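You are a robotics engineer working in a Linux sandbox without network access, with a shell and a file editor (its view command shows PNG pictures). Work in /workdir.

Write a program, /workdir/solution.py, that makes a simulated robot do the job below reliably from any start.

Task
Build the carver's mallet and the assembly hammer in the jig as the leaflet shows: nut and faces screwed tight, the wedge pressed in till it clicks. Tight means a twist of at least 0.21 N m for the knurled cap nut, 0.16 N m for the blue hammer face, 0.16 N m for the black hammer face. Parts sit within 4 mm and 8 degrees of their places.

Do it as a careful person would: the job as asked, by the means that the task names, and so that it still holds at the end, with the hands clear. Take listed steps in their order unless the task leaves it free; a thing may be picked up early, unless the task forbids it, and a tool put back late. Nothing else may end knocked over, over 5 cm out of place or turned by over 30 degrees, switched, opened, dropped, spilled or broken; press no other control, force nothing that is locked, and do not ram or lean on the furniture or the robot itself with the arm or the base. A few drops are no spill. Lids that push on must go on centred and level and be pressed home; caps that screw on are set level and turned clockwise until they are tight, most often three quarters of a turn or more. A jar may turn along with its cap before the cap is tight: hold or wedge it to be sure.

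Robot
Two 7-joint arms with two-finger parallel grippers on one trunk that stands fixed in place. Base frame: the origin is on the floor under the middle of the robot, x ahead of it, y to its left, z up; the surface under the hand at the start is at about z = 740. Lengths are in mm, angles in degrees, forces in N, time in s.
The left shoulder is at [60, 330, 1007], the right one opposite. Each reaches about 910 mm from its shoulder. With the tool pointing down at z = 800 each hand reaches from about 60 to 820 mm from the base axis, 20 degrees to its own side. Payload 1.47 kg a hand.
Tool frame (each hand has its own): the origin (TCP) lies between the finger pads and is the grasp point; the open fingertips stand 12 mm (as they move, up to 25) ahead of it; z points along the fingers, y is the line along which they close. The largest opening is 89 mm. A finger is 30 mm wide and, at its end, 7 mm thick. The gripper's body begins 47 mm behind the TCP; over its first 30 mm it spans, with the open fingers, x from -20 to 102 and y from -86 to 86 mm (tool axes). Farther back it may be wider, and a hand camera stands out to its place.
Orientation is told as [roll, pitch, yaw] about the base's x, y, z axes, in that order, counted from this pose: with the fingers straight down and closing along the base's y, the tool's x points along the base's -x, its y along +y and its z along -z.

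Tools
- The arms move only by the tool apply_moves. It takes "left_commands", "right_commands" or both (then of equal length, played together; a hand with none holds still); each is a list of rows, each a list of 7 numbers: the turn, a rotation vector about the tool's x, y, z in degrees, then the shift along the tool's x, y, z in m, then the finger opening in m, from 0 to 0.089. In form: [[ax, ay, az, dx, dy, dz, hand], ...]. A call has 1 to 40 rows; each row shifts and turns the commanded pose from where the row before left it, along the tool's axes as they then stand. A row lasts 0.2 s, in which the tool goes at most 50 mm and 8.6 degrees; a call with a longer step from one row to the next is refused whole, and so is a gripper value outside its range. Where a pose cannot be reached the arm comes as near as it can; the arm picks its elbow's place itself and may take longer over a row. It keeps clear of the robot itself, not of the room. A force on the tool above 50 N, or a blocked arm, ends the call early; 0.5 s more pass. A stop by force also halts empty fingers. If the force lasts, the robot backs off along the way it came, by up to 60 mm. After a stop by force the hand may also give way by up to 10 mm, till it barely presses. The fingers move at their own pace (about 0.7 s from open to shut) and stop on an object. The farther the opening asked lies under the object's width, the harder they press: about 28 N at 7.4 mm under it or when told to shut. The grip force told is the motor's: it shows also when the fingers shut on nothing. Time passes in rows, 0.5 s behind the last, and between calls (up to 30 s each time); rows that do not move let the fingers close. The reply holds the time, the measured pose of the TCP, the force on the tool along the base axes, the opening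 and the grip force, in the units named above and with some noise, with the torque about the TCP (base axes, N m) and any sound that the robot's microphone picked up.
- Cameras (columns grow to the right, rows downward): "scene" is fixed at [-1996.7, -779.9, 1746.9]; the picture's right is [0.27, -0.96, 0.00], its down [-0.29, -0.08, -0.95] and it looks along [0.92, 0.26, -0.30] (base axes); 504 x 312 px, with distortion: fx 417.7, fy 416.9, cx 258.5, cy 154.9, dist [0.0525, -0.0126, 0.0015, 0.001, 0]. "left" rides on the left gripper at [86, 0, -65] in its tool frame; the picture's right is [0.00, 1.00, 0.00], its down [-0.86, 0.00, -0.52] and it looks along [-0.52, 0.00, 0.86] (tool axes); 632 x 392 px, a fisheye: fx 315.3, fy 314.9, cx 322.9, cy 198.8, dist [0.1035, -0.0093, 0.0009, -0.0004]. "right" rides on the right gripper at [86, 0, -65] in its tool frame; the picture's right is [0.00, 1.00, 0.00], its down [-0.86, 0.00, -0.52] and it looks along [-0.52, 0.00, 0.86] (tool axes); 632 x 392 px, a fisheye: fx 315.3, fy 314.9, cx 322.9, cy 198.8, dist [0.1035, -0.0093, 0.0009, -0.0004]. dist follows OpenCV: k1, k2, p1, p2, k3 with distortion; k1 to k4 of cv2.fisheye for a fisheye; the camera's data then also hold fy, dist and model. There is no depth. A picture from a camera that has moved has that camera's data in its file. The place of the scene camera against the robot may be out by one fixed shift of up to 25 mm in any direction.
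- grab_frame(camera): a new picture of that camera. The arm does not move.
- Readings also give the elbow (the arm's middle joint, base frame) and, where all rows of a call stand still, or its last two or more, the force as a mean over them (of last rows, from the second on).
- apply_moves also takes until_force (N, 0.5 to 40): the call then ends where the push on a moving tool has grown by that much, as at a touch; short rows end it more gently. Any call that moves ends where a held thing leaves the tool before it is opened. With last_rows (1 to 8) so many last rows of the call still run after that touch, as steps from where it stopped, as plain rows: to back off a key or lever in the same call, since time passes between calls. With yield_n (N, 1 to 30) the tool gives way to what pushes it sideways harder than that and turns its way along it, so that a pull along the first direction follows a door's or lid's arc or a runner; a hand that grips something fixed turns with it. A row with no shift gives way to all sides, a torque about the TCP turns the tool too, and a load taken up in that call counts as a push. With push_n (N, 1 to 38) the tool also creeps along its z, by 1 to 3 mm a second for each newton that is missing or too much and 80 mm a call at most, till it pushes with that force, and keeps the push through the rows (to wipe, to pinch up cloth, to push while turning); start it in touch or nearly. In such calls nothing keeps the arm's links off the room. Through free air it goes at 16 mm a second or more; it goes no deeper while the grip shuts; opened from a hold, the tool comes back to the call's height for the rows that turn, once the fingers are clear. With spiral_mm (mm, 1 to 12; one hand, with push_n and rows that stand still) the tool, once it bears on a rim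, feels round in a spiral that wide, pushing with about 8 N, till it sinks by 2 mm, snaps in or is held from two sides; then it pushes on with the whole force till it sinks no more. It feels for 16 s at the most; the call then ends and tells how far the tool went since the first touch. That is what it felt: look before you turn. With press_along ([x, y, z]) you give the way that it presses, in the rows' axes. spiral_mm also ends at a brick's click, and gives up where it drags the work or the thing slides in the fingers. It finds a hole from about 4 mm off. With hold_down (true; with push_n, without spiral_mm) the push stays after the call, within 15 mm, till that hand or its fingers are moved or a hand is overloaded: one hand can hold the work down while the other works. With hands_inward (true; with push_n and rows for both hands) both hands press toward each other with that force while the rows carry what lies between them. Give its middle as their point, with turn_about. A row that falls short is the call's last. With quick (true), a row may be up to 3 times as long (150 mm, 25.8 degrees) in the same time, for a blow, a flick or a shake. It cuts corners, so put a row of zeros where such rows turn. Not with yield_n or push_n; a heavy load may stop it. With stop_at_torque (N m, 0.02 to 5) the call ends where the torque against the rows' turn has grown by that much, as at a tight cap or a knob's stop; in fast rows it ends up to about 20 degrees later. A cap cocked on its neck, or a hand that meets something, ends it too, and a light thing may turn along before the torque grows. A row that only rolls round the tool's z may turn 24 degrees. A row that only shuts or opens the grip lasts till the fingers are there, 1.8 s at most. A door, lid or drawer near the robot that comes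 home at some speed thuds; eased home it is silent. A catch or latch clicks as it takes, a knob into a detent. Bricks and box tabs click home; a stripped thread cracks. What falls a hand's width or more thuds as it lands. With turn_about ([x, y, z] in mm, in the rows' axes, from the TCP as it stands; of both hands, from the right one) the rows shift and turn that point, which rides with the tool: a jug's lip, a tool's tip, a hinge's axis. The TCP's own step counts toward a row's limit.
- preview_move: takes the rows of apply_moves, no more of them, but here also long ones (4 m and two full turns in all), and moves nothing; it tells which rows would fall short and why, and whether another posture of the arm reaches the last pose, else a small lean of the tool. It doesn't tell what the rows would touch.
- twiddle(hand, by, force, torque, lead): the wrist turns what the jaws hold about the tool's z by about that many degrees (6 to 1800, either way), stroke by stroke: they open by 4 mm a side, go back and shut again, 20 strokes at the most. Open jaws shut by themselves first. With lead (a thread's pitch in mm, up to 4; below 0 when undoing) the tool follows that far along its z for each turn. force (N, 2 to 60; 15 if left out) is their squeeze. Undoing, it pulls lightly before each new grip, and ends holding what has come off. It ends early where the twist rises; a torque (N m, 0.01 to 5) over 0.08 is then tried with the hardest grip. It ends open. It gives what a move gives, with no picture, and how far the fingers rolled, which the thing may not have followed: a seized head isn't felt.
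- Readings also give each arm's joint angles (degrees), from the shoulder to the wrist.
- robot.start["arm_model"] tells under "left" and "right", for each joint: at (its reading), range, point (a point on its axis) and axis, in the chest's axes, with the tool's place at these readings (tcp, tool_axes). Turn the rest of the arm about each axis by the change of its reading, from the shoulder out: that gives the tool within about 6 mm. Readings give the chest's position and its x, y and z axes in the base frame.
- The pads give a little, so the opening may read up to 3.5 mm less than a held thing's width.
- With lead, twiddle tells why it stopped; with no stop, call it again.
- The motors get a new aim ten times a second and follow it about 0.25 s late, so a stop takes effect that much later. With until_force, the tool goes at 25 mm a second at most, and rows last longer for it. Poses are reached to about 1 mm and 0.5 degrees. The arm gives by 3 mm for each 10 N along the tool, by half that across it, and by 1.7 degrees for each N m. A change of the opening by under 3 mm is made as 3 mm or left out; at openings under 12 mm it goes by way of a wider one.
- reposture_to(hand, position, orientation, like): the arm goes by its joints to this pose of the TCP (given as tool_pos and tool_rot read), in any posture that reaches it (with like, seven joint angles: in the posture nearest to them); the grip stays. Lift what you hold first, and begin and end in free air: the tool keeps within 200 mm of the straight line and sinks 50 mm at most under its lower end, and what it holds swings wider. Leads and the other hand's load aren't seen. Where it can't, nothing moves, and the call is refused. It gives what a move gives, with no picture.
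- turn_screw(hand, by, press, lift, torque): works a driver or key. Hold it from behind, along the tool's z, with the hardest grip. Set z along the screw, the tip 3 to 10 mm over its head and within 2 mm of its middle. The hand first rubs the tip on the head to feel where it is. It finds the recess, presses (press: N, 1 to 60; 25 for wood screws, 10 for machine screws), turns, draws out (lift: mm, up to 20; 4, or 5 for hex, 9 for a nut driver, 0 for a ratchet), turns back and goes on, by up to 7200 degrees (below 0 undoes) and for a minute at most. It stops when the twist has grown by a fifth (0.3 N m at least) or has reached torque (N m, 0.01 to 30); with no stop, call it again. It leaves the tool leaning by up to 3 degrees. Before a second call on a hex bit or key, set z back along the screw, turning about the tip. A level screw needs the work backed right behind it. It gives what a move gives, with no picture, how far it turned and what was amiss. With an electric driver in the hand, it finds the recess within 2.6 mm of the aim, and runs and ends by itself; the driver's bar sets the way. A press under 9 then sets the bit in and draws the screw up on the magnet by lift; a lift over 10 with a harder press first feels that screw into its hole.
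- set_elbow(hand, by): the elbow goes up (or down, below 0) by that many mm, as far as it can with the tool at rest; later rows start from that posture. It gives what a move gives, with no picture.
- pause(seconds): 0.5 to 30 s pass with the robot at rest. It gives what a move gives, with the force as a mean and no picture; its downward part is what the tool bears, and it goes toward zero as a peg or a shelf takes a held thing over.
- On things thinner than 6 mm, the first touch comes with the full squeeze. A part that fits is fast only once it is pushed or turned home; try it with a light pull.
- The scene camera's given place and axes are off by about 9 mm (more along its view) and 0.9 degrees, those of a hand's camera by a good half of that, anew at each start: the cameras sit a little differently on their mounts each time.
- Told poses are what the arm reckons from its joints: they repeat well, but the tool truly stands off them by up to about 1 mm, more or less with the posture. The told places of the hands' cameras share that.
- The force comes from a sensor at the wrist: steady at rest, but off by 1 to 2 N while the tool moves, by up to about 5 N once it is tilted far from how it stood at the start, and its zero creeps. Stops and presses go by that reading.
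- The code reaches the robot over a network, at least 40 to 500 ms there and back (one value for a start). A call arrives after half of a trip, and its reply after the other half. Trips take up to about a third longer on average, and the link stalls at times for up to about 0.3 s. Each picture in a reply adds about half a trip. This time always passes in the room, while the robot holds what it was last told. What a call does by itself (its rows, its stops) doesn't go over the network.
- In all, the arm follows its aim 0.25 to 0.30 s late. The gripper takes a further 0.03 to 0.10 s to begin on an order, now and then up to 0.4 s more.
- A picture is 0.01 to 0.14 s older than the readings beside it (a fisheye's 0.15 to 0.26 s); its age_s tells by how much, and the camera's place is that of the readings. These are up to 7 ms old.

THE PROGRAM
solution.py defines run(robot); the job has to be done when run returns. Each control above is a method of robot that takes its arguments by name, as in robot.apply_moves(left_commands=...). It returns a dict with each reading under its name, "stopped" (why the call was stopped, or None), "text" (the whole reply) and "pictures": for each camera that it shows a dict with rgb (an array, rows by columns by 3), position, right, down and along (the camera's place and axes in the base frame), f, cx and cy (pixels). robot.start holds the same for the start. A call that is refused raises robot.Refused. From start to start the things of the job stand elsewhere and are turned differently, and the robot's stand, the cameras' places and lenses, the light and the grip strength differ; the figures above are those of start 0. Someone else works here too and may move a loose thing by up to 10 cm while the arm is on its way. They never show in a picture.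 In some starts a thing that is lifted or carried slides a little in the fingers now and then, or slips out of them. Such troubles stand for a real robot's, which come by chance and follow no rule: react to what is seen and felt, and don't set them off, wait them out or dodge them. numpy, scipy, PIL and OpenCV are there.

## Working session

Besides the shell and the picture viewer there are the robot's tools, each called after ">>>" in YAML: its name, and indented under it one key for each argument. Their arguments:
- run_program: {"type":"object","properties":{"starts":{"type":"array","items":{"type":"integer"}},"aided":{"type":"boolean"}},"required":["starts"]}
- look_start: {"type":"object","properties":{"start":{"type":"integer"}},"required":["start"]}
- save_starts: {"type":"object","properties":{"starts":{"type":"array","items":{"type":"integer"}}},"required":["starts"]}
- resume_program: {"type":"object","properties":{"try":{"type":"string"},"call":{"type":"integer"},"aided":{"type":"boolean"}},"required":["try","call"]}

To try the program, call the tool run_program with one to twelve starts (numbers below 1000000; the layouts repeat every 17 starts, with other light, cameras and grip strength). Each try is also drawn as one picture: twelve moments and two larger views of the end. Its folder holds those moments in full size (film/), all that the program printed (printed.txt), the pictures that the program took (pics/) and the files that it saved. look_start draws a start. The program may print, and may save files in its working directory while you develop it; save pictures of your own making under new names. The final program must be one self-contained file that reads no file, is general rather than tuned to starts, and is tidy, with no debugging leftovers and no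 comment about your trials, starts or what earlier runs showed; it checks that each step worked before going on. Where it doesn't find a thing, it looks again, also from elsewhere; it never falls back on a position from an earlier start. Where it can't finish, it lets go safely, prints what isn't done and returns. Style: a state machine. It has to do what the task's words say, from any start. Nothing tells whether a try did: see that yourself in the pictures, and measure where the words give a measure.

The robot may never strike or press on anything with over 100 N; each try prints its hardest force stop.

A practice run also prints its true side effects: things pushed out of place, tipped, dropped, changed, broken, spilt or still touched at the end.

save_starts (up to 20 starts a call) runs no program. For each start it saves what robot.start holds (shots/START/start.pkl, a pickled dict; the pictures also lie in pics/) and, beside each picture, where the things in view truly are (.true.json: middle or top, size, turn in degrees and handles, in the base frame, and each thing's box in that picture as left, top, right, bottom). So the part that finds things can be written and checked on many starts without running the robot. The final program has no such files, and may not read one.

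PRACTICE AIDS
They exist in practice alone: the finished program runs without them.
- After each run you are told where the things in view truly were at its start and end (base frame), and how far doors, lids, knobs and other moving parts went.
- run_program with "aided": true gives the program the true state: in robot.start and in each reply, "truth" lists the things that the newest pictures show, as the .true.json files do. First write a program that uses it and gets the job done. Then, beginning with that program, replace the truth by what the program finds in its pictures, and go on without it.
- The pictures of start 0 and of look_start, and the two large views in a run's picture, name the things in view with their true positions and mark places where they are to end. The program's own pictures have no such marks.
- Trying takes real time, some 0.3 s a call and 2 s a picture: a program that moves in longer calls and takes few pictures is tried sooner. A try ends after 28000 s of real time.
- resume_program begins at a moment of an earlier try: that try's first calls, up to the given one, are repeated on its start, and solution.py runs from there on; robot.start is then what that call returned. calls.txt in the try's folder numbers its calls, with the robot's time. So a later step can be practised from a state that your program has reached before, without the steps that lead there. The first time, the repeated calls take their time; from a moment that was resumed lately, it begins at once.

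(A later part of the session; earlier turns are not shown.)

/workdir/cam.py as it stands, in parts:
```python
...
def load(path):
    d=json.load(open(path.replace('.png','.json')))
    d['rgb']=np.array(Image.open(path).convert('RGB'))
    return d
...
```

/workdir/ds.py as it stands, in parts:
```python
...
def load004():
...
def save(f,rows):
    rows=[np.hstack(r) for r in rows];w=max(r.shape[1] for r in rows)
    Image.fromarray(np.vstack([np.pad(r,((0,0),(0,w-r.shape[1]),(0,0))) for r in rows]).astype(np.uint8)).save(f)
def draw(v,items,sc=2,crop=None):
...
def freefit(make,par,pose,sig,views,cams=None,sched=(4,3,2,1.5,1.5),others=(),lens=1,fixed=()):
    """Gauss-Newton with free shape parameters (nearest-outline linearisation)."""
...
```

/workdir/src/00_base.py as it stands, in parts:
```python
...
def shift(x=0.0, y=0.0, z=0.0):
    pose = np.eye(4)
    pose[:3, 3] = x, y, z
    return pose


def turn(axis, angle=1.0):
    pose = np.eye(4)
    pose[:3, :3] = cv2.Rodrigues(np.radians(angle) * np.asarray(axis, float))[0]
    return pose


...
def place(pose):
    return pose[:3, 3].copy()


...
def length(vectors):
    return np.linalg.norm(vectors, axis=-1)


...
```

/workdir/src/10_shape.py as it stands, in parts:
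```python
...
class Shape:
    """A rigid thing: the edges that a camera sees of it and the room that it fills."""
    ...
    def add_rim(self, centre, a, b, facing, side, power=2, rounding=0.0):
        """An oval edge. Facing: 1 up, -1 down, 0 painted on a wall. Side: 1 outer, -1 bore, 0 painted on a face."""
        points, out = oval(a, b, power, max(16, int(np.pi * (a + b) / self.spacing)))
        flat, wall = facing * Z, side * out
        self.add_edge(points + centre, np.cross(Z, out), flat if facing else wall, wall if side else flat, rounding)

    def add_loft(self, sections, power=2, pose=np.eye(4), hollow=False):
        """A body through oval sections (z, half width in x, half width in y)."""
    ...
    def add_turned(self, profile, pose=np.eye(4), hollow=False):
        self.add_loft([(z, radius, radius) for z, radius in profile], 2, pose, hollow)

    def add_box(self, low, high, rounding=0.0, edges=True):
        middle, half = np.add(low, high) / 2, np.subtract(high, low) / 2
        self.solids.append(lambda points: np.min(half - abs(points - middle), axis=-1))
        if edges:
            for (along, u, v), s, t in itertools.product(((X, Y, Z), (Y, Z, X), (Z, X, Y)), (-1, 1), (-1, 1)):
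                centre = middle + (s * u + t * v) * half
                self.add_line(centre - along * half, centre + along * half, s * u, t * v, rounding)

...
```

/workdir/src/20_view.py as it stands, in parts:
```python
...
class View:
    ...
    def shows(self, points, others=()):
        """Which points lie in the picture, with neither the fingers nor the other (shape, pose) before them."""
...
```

View /workdir/v/a.png

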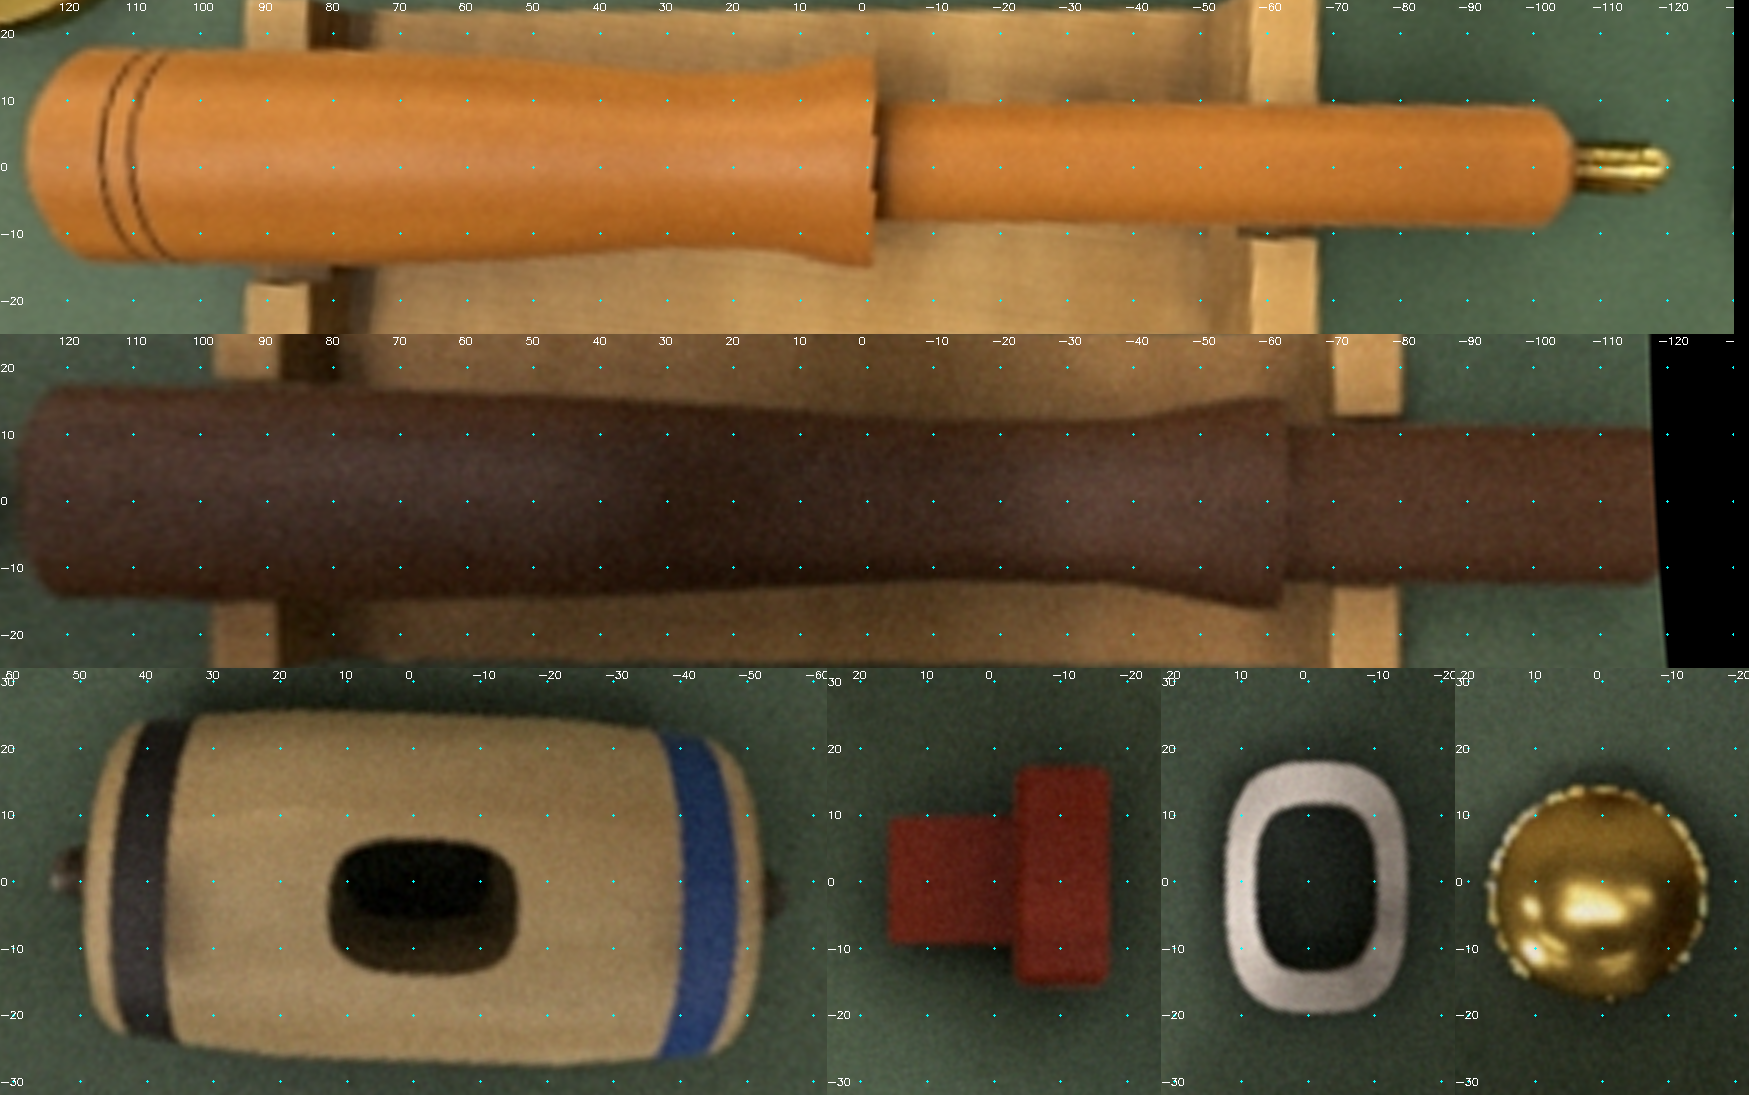

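View /workdir/v/b.png

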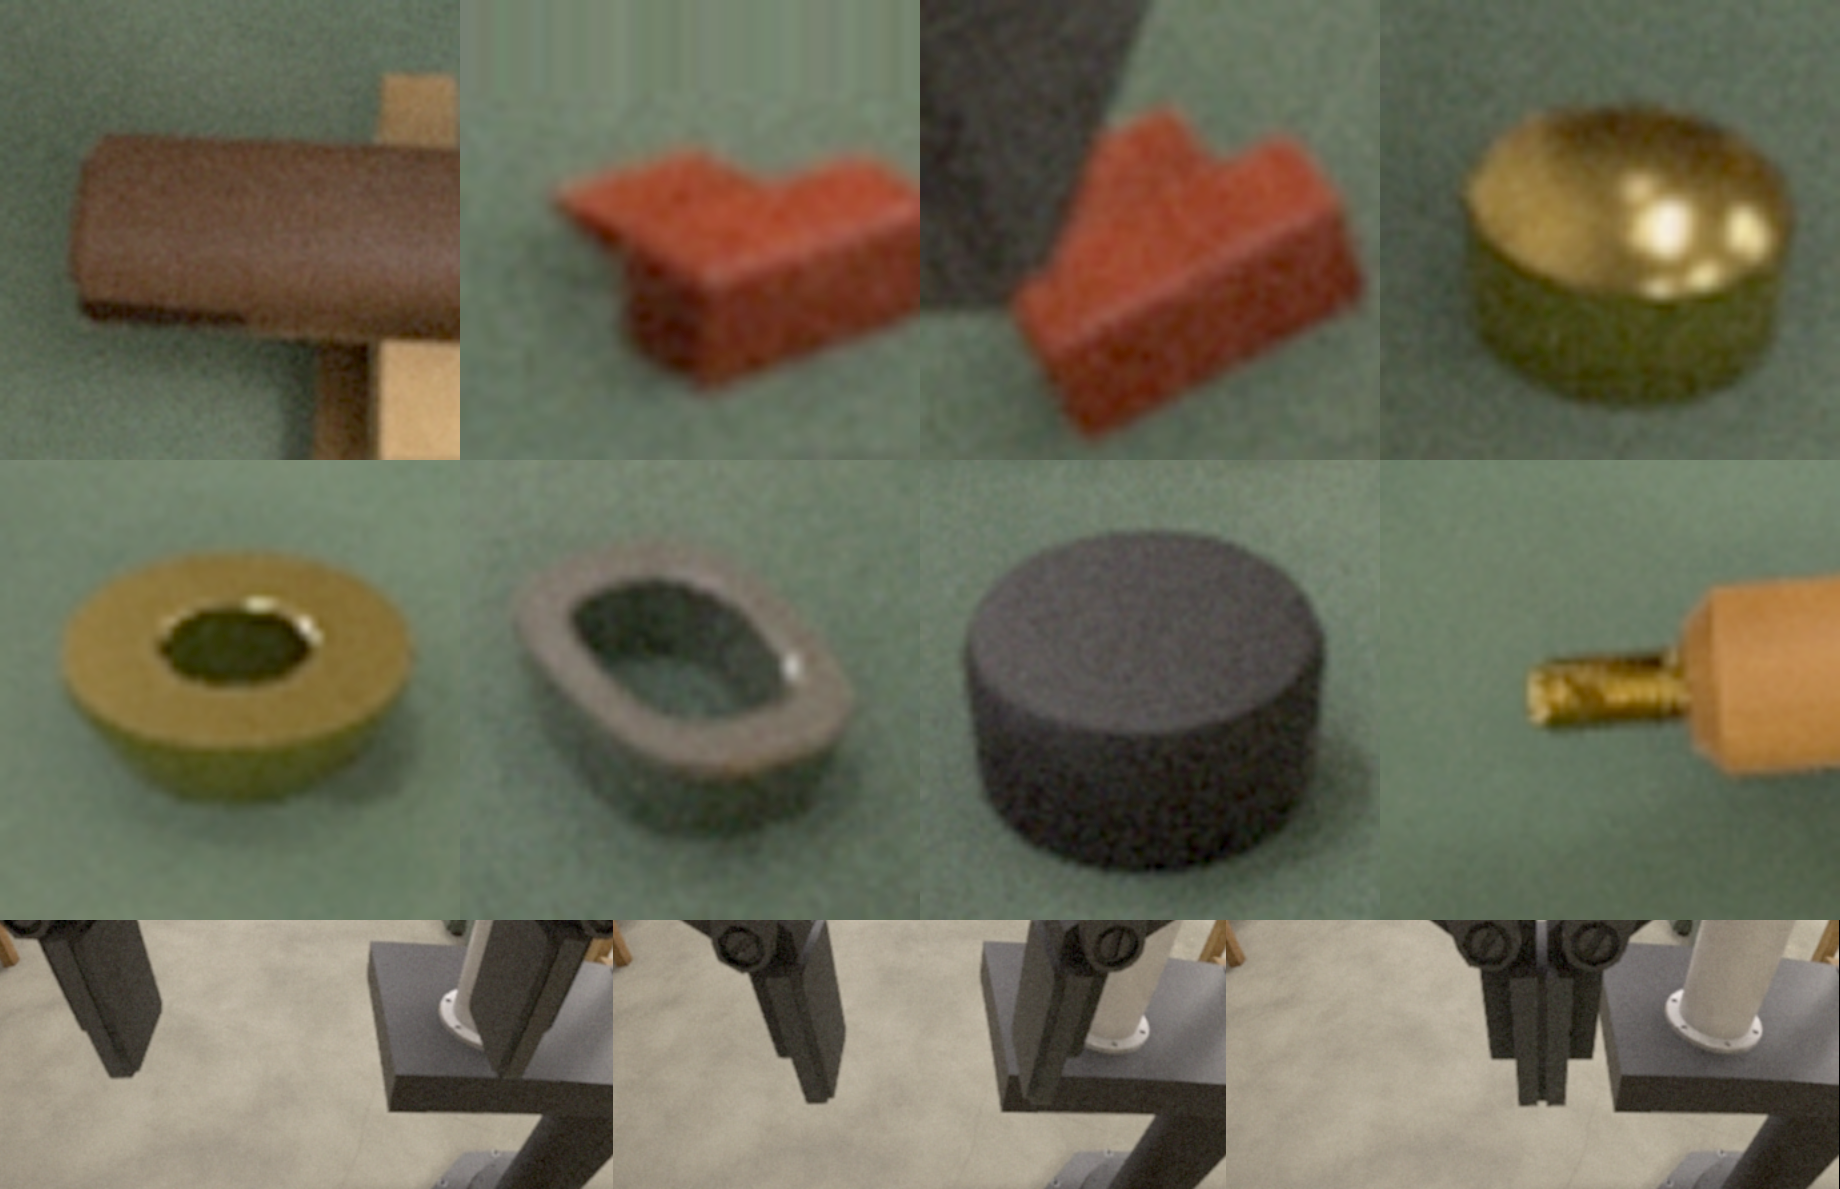

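```bash
cd /workdir; cat > t4.py <<'E'
import ds,sys,inspect
from ds import *
cams,V=load004()
for h,c in pickle.load(open('cal1.pkl','rb')).items():cams[h].correction=c
def defaults(f):return {k:v.default for k,v in inspect.signature(f).parameters.items()}
def ring(R=29,H=16,r=9.5,ro=.6,Rb=0):
    s=Shape();s.add_turned([(0,R-Rb),(H,R)]);s.add_turned([(-5,r),(H+5,r)],hollow=True)
    for z,f,RR in((0,-1,R-Rb),(H,1,R)):s.add_rim(z*Z,RR,RR,f,1,rounding=ro);s.add_rim(z*Z,r,r,f,-1,rounding=ro)
    return s
def mallet(r0=16,r1=15.9,r2=15,r3=13.4,r4=13,r5=15.5,zs=118,rs=9,zt=218,zc=222.5,rc=5,rt=3.4,L=235,ro=2):
    s=Shape(2.5);s.add_turned([(0,r0-1),(2,r0),(40,r1),(60,r2),(85,r3),(102,r4),(115,r5),(zs,r5)])
    s.add_turned([(zs,rs),(zt,rs),(zc,rc)]);s.add_turned([(zc,rt),(L,rt)])
    s.add_rim(0*Z,r0,r0,-1,1,rounding=ro);s.add_rim(zs*Z,r5,r5,1,1);s.add_rim(L*Z,rt,rt,1,1)
    return s
def hammer(a0=11.5,b0=16,a1=11.5,b1=15.7,a2=10.5,b2=13.8,a3=9.5,b3=12,a4=9.5,b4=12,a5=11.5,b5=15.5,zs=178,at=8.5,bt=11.5,L=237,p=2.9,ro=1.5,rt=1):
    s=Shape(2.5);s.add_loft([(0,a0,b0),(45,a1,b1),(90,a2,b2),(130,a3,b3),(155,a4,b4),(175,a5,b5),(zs,a5,b5)],p)
    s.add_loft([(zs,at,bt),(L,at,bt)],p)
    s.add_rim(0*Z,a0,b0,-1,1,p,ro);s.add_rim(zs*Z,a5,b5,1,1,p);s.add_rim(L*Z,at,bt,1,1,p,rt)
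    return s
def collar(a=13.3,b=19,ai=9,bi=12.5,p=2.9,H=12,ab=11.5,bb=16):
    s=Shape(1.5);s.add_loft([(0,ab,bb),(H,a,b)],p);s.add_loft([(-5,ai,bi),(20,ai,bi)],p,hollow=True)
    s.add_rim(H*Z,a,b,1,1,p);s.add_rim(0*Z,ab,bb,-1,1,p);s.add_rim(H*Z,ai,bi,1,-1,p);s.add_rim(0*Z,ai,bi,-1,-1,p)
    return s
def nut(R=16,H=14,r1=13,r2=8,T=20):
    s=Shape(1.5);s.add_turned([(0,R),(H,R),(H+(T-H)*.45,r1),(H+(T-H)*.8,r2),(T,1)])
    s.add_rim(0*Z,R,R,-1,1);s.add_rim(H*Z,R,R,1,1);return s
def face(R=23,H=24,ro=2.5,rb=.5):
    s=Shape();s.add_turned([(0,R),(H-2,R),(H,R-2)]);s.add_rim(0*Z,R,R,-1,1,rounding=rb);s.add_rim(H*Z,R,R,1,1,rounding=ro);return s
def wedge(w=16,t=7,bw=9.5,bt=1.5,bl=19,L=33,ro=1):
    s=Shape(1.2);s.add_box((-t,-w,bl),(t,w,L),ro);s.add_box((-bt,-bw,0),(bt,bw,bl+1.5));return s
def head(r0=25,r1=24.5,r2=23.2,l=44,ro=1.5,b0=32.5,b1=39.5,rb=23.7,ea=9,eb=12.5,p=2.9,H=44,sr=3.3,sl=54,zc=22):
    s=Shape();A=shift(z=zc)@turn(X,90)
    s.add_turned([(-l,r2),(-22,r1),(0,r0),(22,r1),(l,r2)],A);s.add_turned([(-sl,sr),(sl,sr)],A)
    for k in(-1,1):
        s.add_rim(k*l*Z,r2,r2,k,1,rounding=ro);s.add_rim(k*sl*Z,sr,sr,k,1)
        s.add_rim(k*b0*Z,rb+.2,rb+.2,0,1);s.add_rim(k*b1*Z,rb-.2,rb-.2,0,1)
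    for i in(0,3,6,9):s.edges[:,i:i+3]=s.edges[:,i:i+3]@A[:3,:3].T
    s.edges[:,2]+=zc
    s.hollows.append(lambda q:abs(q[...,2]-zc)-(H-zc))
    s.edges[:,2]=np.clip(s.edges[:,2],2*zc-H,H)
    for g,n in s.skins:g[...,2]=np.clip(g[...,2],2*zc-H,H)
    s.add_rim(H*Z,ea,eb,1,0,p);return s
def near(P,d=260):return [n for n in V if length(place(V[n].pose)-P)<d and V[n].shows(np.array([P],float))[0] and not 140<n<152]
out=[]
def go(f,pose,sig,c,kw={},fixed=(),d=260,show=1):
    ns=near(c,d);print(f.__name__,end=' ');par,P=freefit(f,{**defaults(f),**kw},pose,sig,[V[n] for n in ns],fixed=fixed,sched=(4,3,2,1.5))
    ns.sort(key=lambda n:length(place(V[n].pose)-c))
    if show:out.append([draw(V[n],[(f(**par),P)],*(((1.5,(620,230)) if f in(mallet,hammer) else (2.2,(372,300)) if f is head else (3,(310,230))))) for n in ns[:3 if f in(mallet,hammer) else 5 if f is head else 6]])
if sys.argv[1]=='0':
  for ds.GAMMA in(1,2.2):
    for c,R,H in(([455,-34],29,16),([560,265],28,10),([747,55],25,18),([555,351],26,10),([472,303],23.5,12),([818,-15],27,18),([422,165],26,8)):
        go(ring,shift(*c,740),[3,3,0,0,0,0],c+[745],dict(R=R,H=H),('Rb',),show=0)
  ds.GAMMA=1
  go(ring,shift(655,282,740),[3,3,0,0,0,0],[655,282,747],dict(R=21.5,H=14,Rb=7,ro=0),('ro',))
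  go(collar,shift(459,-139,740)@turn(Z,26),[3,3,0,0,0,3],[459,-139,746])
  go(nut,shift(439,-232,740),[3,3,0,0,0,0],[439,-232,750])
  go(face,shift(673,-357,740),[3,3,0,0,0,0],[673,-357,752])
  go(wedge,shift(679,-449,747)@turn(Z,-144-90)@turn(Y,90)@shift(z=-16.5),[0,3,3,3,3,0],[679,-449,747])
  save('v/a.png',out)
else:
  go(mallet,shift(575,132,770)@turn(Z,6)@turn(Y,90)@shift(z=-117.5),[2,2,2,2,2,0],[575,132,770],fixed=('L',))
  go(hammer,shift(607,-241,767)@turn(Z,-3)@turn(Y,90)@shift(z=-118.5),[2,2,2,2,2,2],[607,-241,767],fixed=('L',))
  go(head,shift(590,-366,740)@turn(Z,-10),[3,3,0,0,0,3],[590,-366,762],fixed=('zc',))
  save('v/b.png',out)
E
export OMP_NUM_THREADS=1; python3 t4.py 0 > o0 & python3 t4.py 1; wait; cat o0
```

```text
mallet n 17 med 0.444 sup 0.766 [457.79 121.16 770.02] [ 0.  0. -1.] [1.  0.1 0. ] {'r0': 15.79, 'r1': 16.13, 'r2': 15.58, 'r3': 13.49, 'r4': 13.28, 'r5': 15.89, 'zs': 118.3, 'rs': 9.01, 'zt': 217.62, 'zc': 222.21, 'rc': 3.58, 'rt': 3.29, 'L': 235.0, 'ro': 4.33}
hammer n 22 med 0.653 sup 0.562 [ 487.64 -233.68  766.86] [ 0.    0.03 -1.  ] [ 1.   -0.06  0.  ] {'a0': 12.19, 'b0': 16.2, 'a1': 12.44, 'b1': 16.15, 'a2': 10.23, 'b2': 14.55, 'a3': 9.48, 'b3': 12.0, 'a4': 9.32, 'b4': 12.21, 'a5': 12.26, 'b5': 15.62, 'zs': 179.95, 'at': 8.97, 'bt': 11.87, 'L': 237.0, 'p': 2.43, 'ro': 3.45, 'rt': 2.57}
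head n 10 med 0.662 sup 0.578 [ 589.1  -365.99  740.  ] [ 0.98 -0.2  -0.  ] [ 0. -0.  1.] {'r0': 25.51, 'r1': 25.35, 'r2': 22.83, 'l': 44.86, 'ro': 3.24, 'b0': 32.91, 'b1': 40.17, 'rb': 23.48, 'ea': 8.81, 'eb': 12.33, 'p': 2.96, 'H': 44.37, 'sr': 3.14, 'sl': 53.94, 'zc': 22.0}
ring n 6 med 0.605 sup 0.582 [454.45 -33.65 740.  ] [ 1.  0. -0.] [ 0. -0.  1.] {'R': 28.95, 'H': 16.16, 'r': 9.52, 'ro': 1.67, 'Rb': 0.0}
ring n 10 med 0.501 sup 0.723 [560.05 265.29 740.  ] [ 1.  0. -0.] [0. 0. 1.] {'R': 27.86, 'H': 11.01, 'r': 9.37, 'ro': 2.4, 'Rb': 0.0}
ring n 9 med 0.56 sup 0.597 [747.21  54.86 740.  ] [ 1. -0.  0.] [-0.  0.  1.] {'R': 24.83, 'H': 17.59, 'r': 9.85, 'ro': 0.22, 'Rb': 0.0}
ring n 6 med 0.602 sup 0.654 [555.52 351.61 740.  ] [1. 0. 0.] [-0. -0.  1.] {'R': 25.68, 'H': 10.06, 'r': 9.71, 'ro': 1.16, 'Rb': 0.0}
ring n 7 med 0.517 sup 0.749 [471.46 303.57 740.  ] [ 1. -0. -0.] [ 0. -0.  1.] {'R': 23.51, 'H': 12.55, 'r': 9.58, 'ro': 2.02, 'Rb': 0.0}
ring n 3 med 0.596 sup 0.706 [819.91 -15.3  740.  ] [1. 0. 0.] [-0.  0.  1.] {'R': 26.98, 'H': 16.15, 'r': 9.69, 'ro': -0.11, 'Rb': 0.0}
ring n 10 med 0.541 sup 0.713 [421.94 165.26 740.  ] [ 1.  0. -0.] [ 0. -0.  1.] {'R': 25.4, 'H': 6.94, 'r': 10.19, 'ro': -0.56, 'Rb': 0.0}
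ring n 6 med 0.545 sup 0.621 [454.41 -33.79 740.  ] [ 1.  0. -0.] [ 0. -0.  1.] {'R': 28.6, 'H': 15.81, 'r': 9.99, 'ro': 0.84, 'Rb': 0.0}
ring n 10 med 0.461 sup 0.734 [560.06 265.29 740.  ] [1. 0. 0.] [-0.  0.  1.] {'R': 27.89, 'H': 11.02, 'r': 9.29, 'ro': 2.07, 'Rb': 0.0}
ring n 9 med 0.52 sup 0.595 [747.07  54.86 740.  ] [1. 0. 0.] [-0.  0.  1.] {'R': 24.57, 'H': 17.68, 'r': 10.21, 'ro': 0.2, 'Rb': 0.0}
ring n 6 med 0.567 sup 0.657 [555.43 351.54 740.  ] [1. 0. 0.] [-0.  0.  1.] {'R': 25.28, 'H': 9.58, 'r': 10.19, 'ro': -0.05, 'Rb': 0.0}
ring n 7 med 0.529 sup 0.727 [471.52 303.49 740.  ] [ 1. -0.  0.] [-0. -0.  1.] {'R': 23.28, 'H': 12.33, 'r': 10.12, 'ro': 1.06, 'Rb': 0.0}
ring n 3 med 0.589 sup 0.705 [819.9  -15.31 740.  ] [1. 0. 0.] [-0.  0.  1.] {'R': 26.69, 'H': 15.95, 'r': 10.02, 'ro': -0.37, 'Rb': 0.0}
ring n 10 med 0.548 sup 0.666 [421.89 165.2  740.  ] [ 1. -0.  0.] [-0. -0.  1.] {'R': 25.17, 'H': 6.35, 'r': 10.63, 'ro': -1.58, 'Rb': 0.0}
ring n 9 med 0.524 sup 0.699 [655.51 281.96 740.  ] [1. 0. 0.] [-0. -0.  1.] {'R': 21.57, 'H': 14.15, 'r': 9.69, 'ro': 0.0, 'Rb': 7.34}
collar n 16 med 0.59 sup 0.592 [ 457.5  -138.29  740.  ] [0.89 0.45 0.  ] [-0. -0.  1.] {'a': 13.61, 'b': 18.88, 'ai': 9.12, 'bi': 12.54, 'p': 2.8, 'H': 11.63, 'ab': 11.68, 'bb': 16.71}
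nut n 13 med 0.704 sup 0.555 [ 437.62 -231.82  740.  ] [ 1.  0. -0.] [ 0. -0.  1.] {'R': 15.7, 'H': 13.34, 'r1': 14.06, 'r2': 8.03, 'T': 19.62}
face n 13 med 0.527 sup 0.634 [ 672.21 -356.77  740.  ] [ 1.  0. -0.] [0. 0. 1.] {'R': 22.84, 'H': 23.69, 'ro': 4.06, 'rb': 0.63}
wedge n 8 med 0.418 sup 0.634 [ 687.88 -462.51  747.  ] [ 0.01 -0.02 -1.  ] [-0.58  0.81 -0.03] {'w': 15.83, 't': 6.75, 'bw': 9.64, 'bt': 0.26, 'bl': 19.21, 'L': 33.12, 'ro': 1.51}
```

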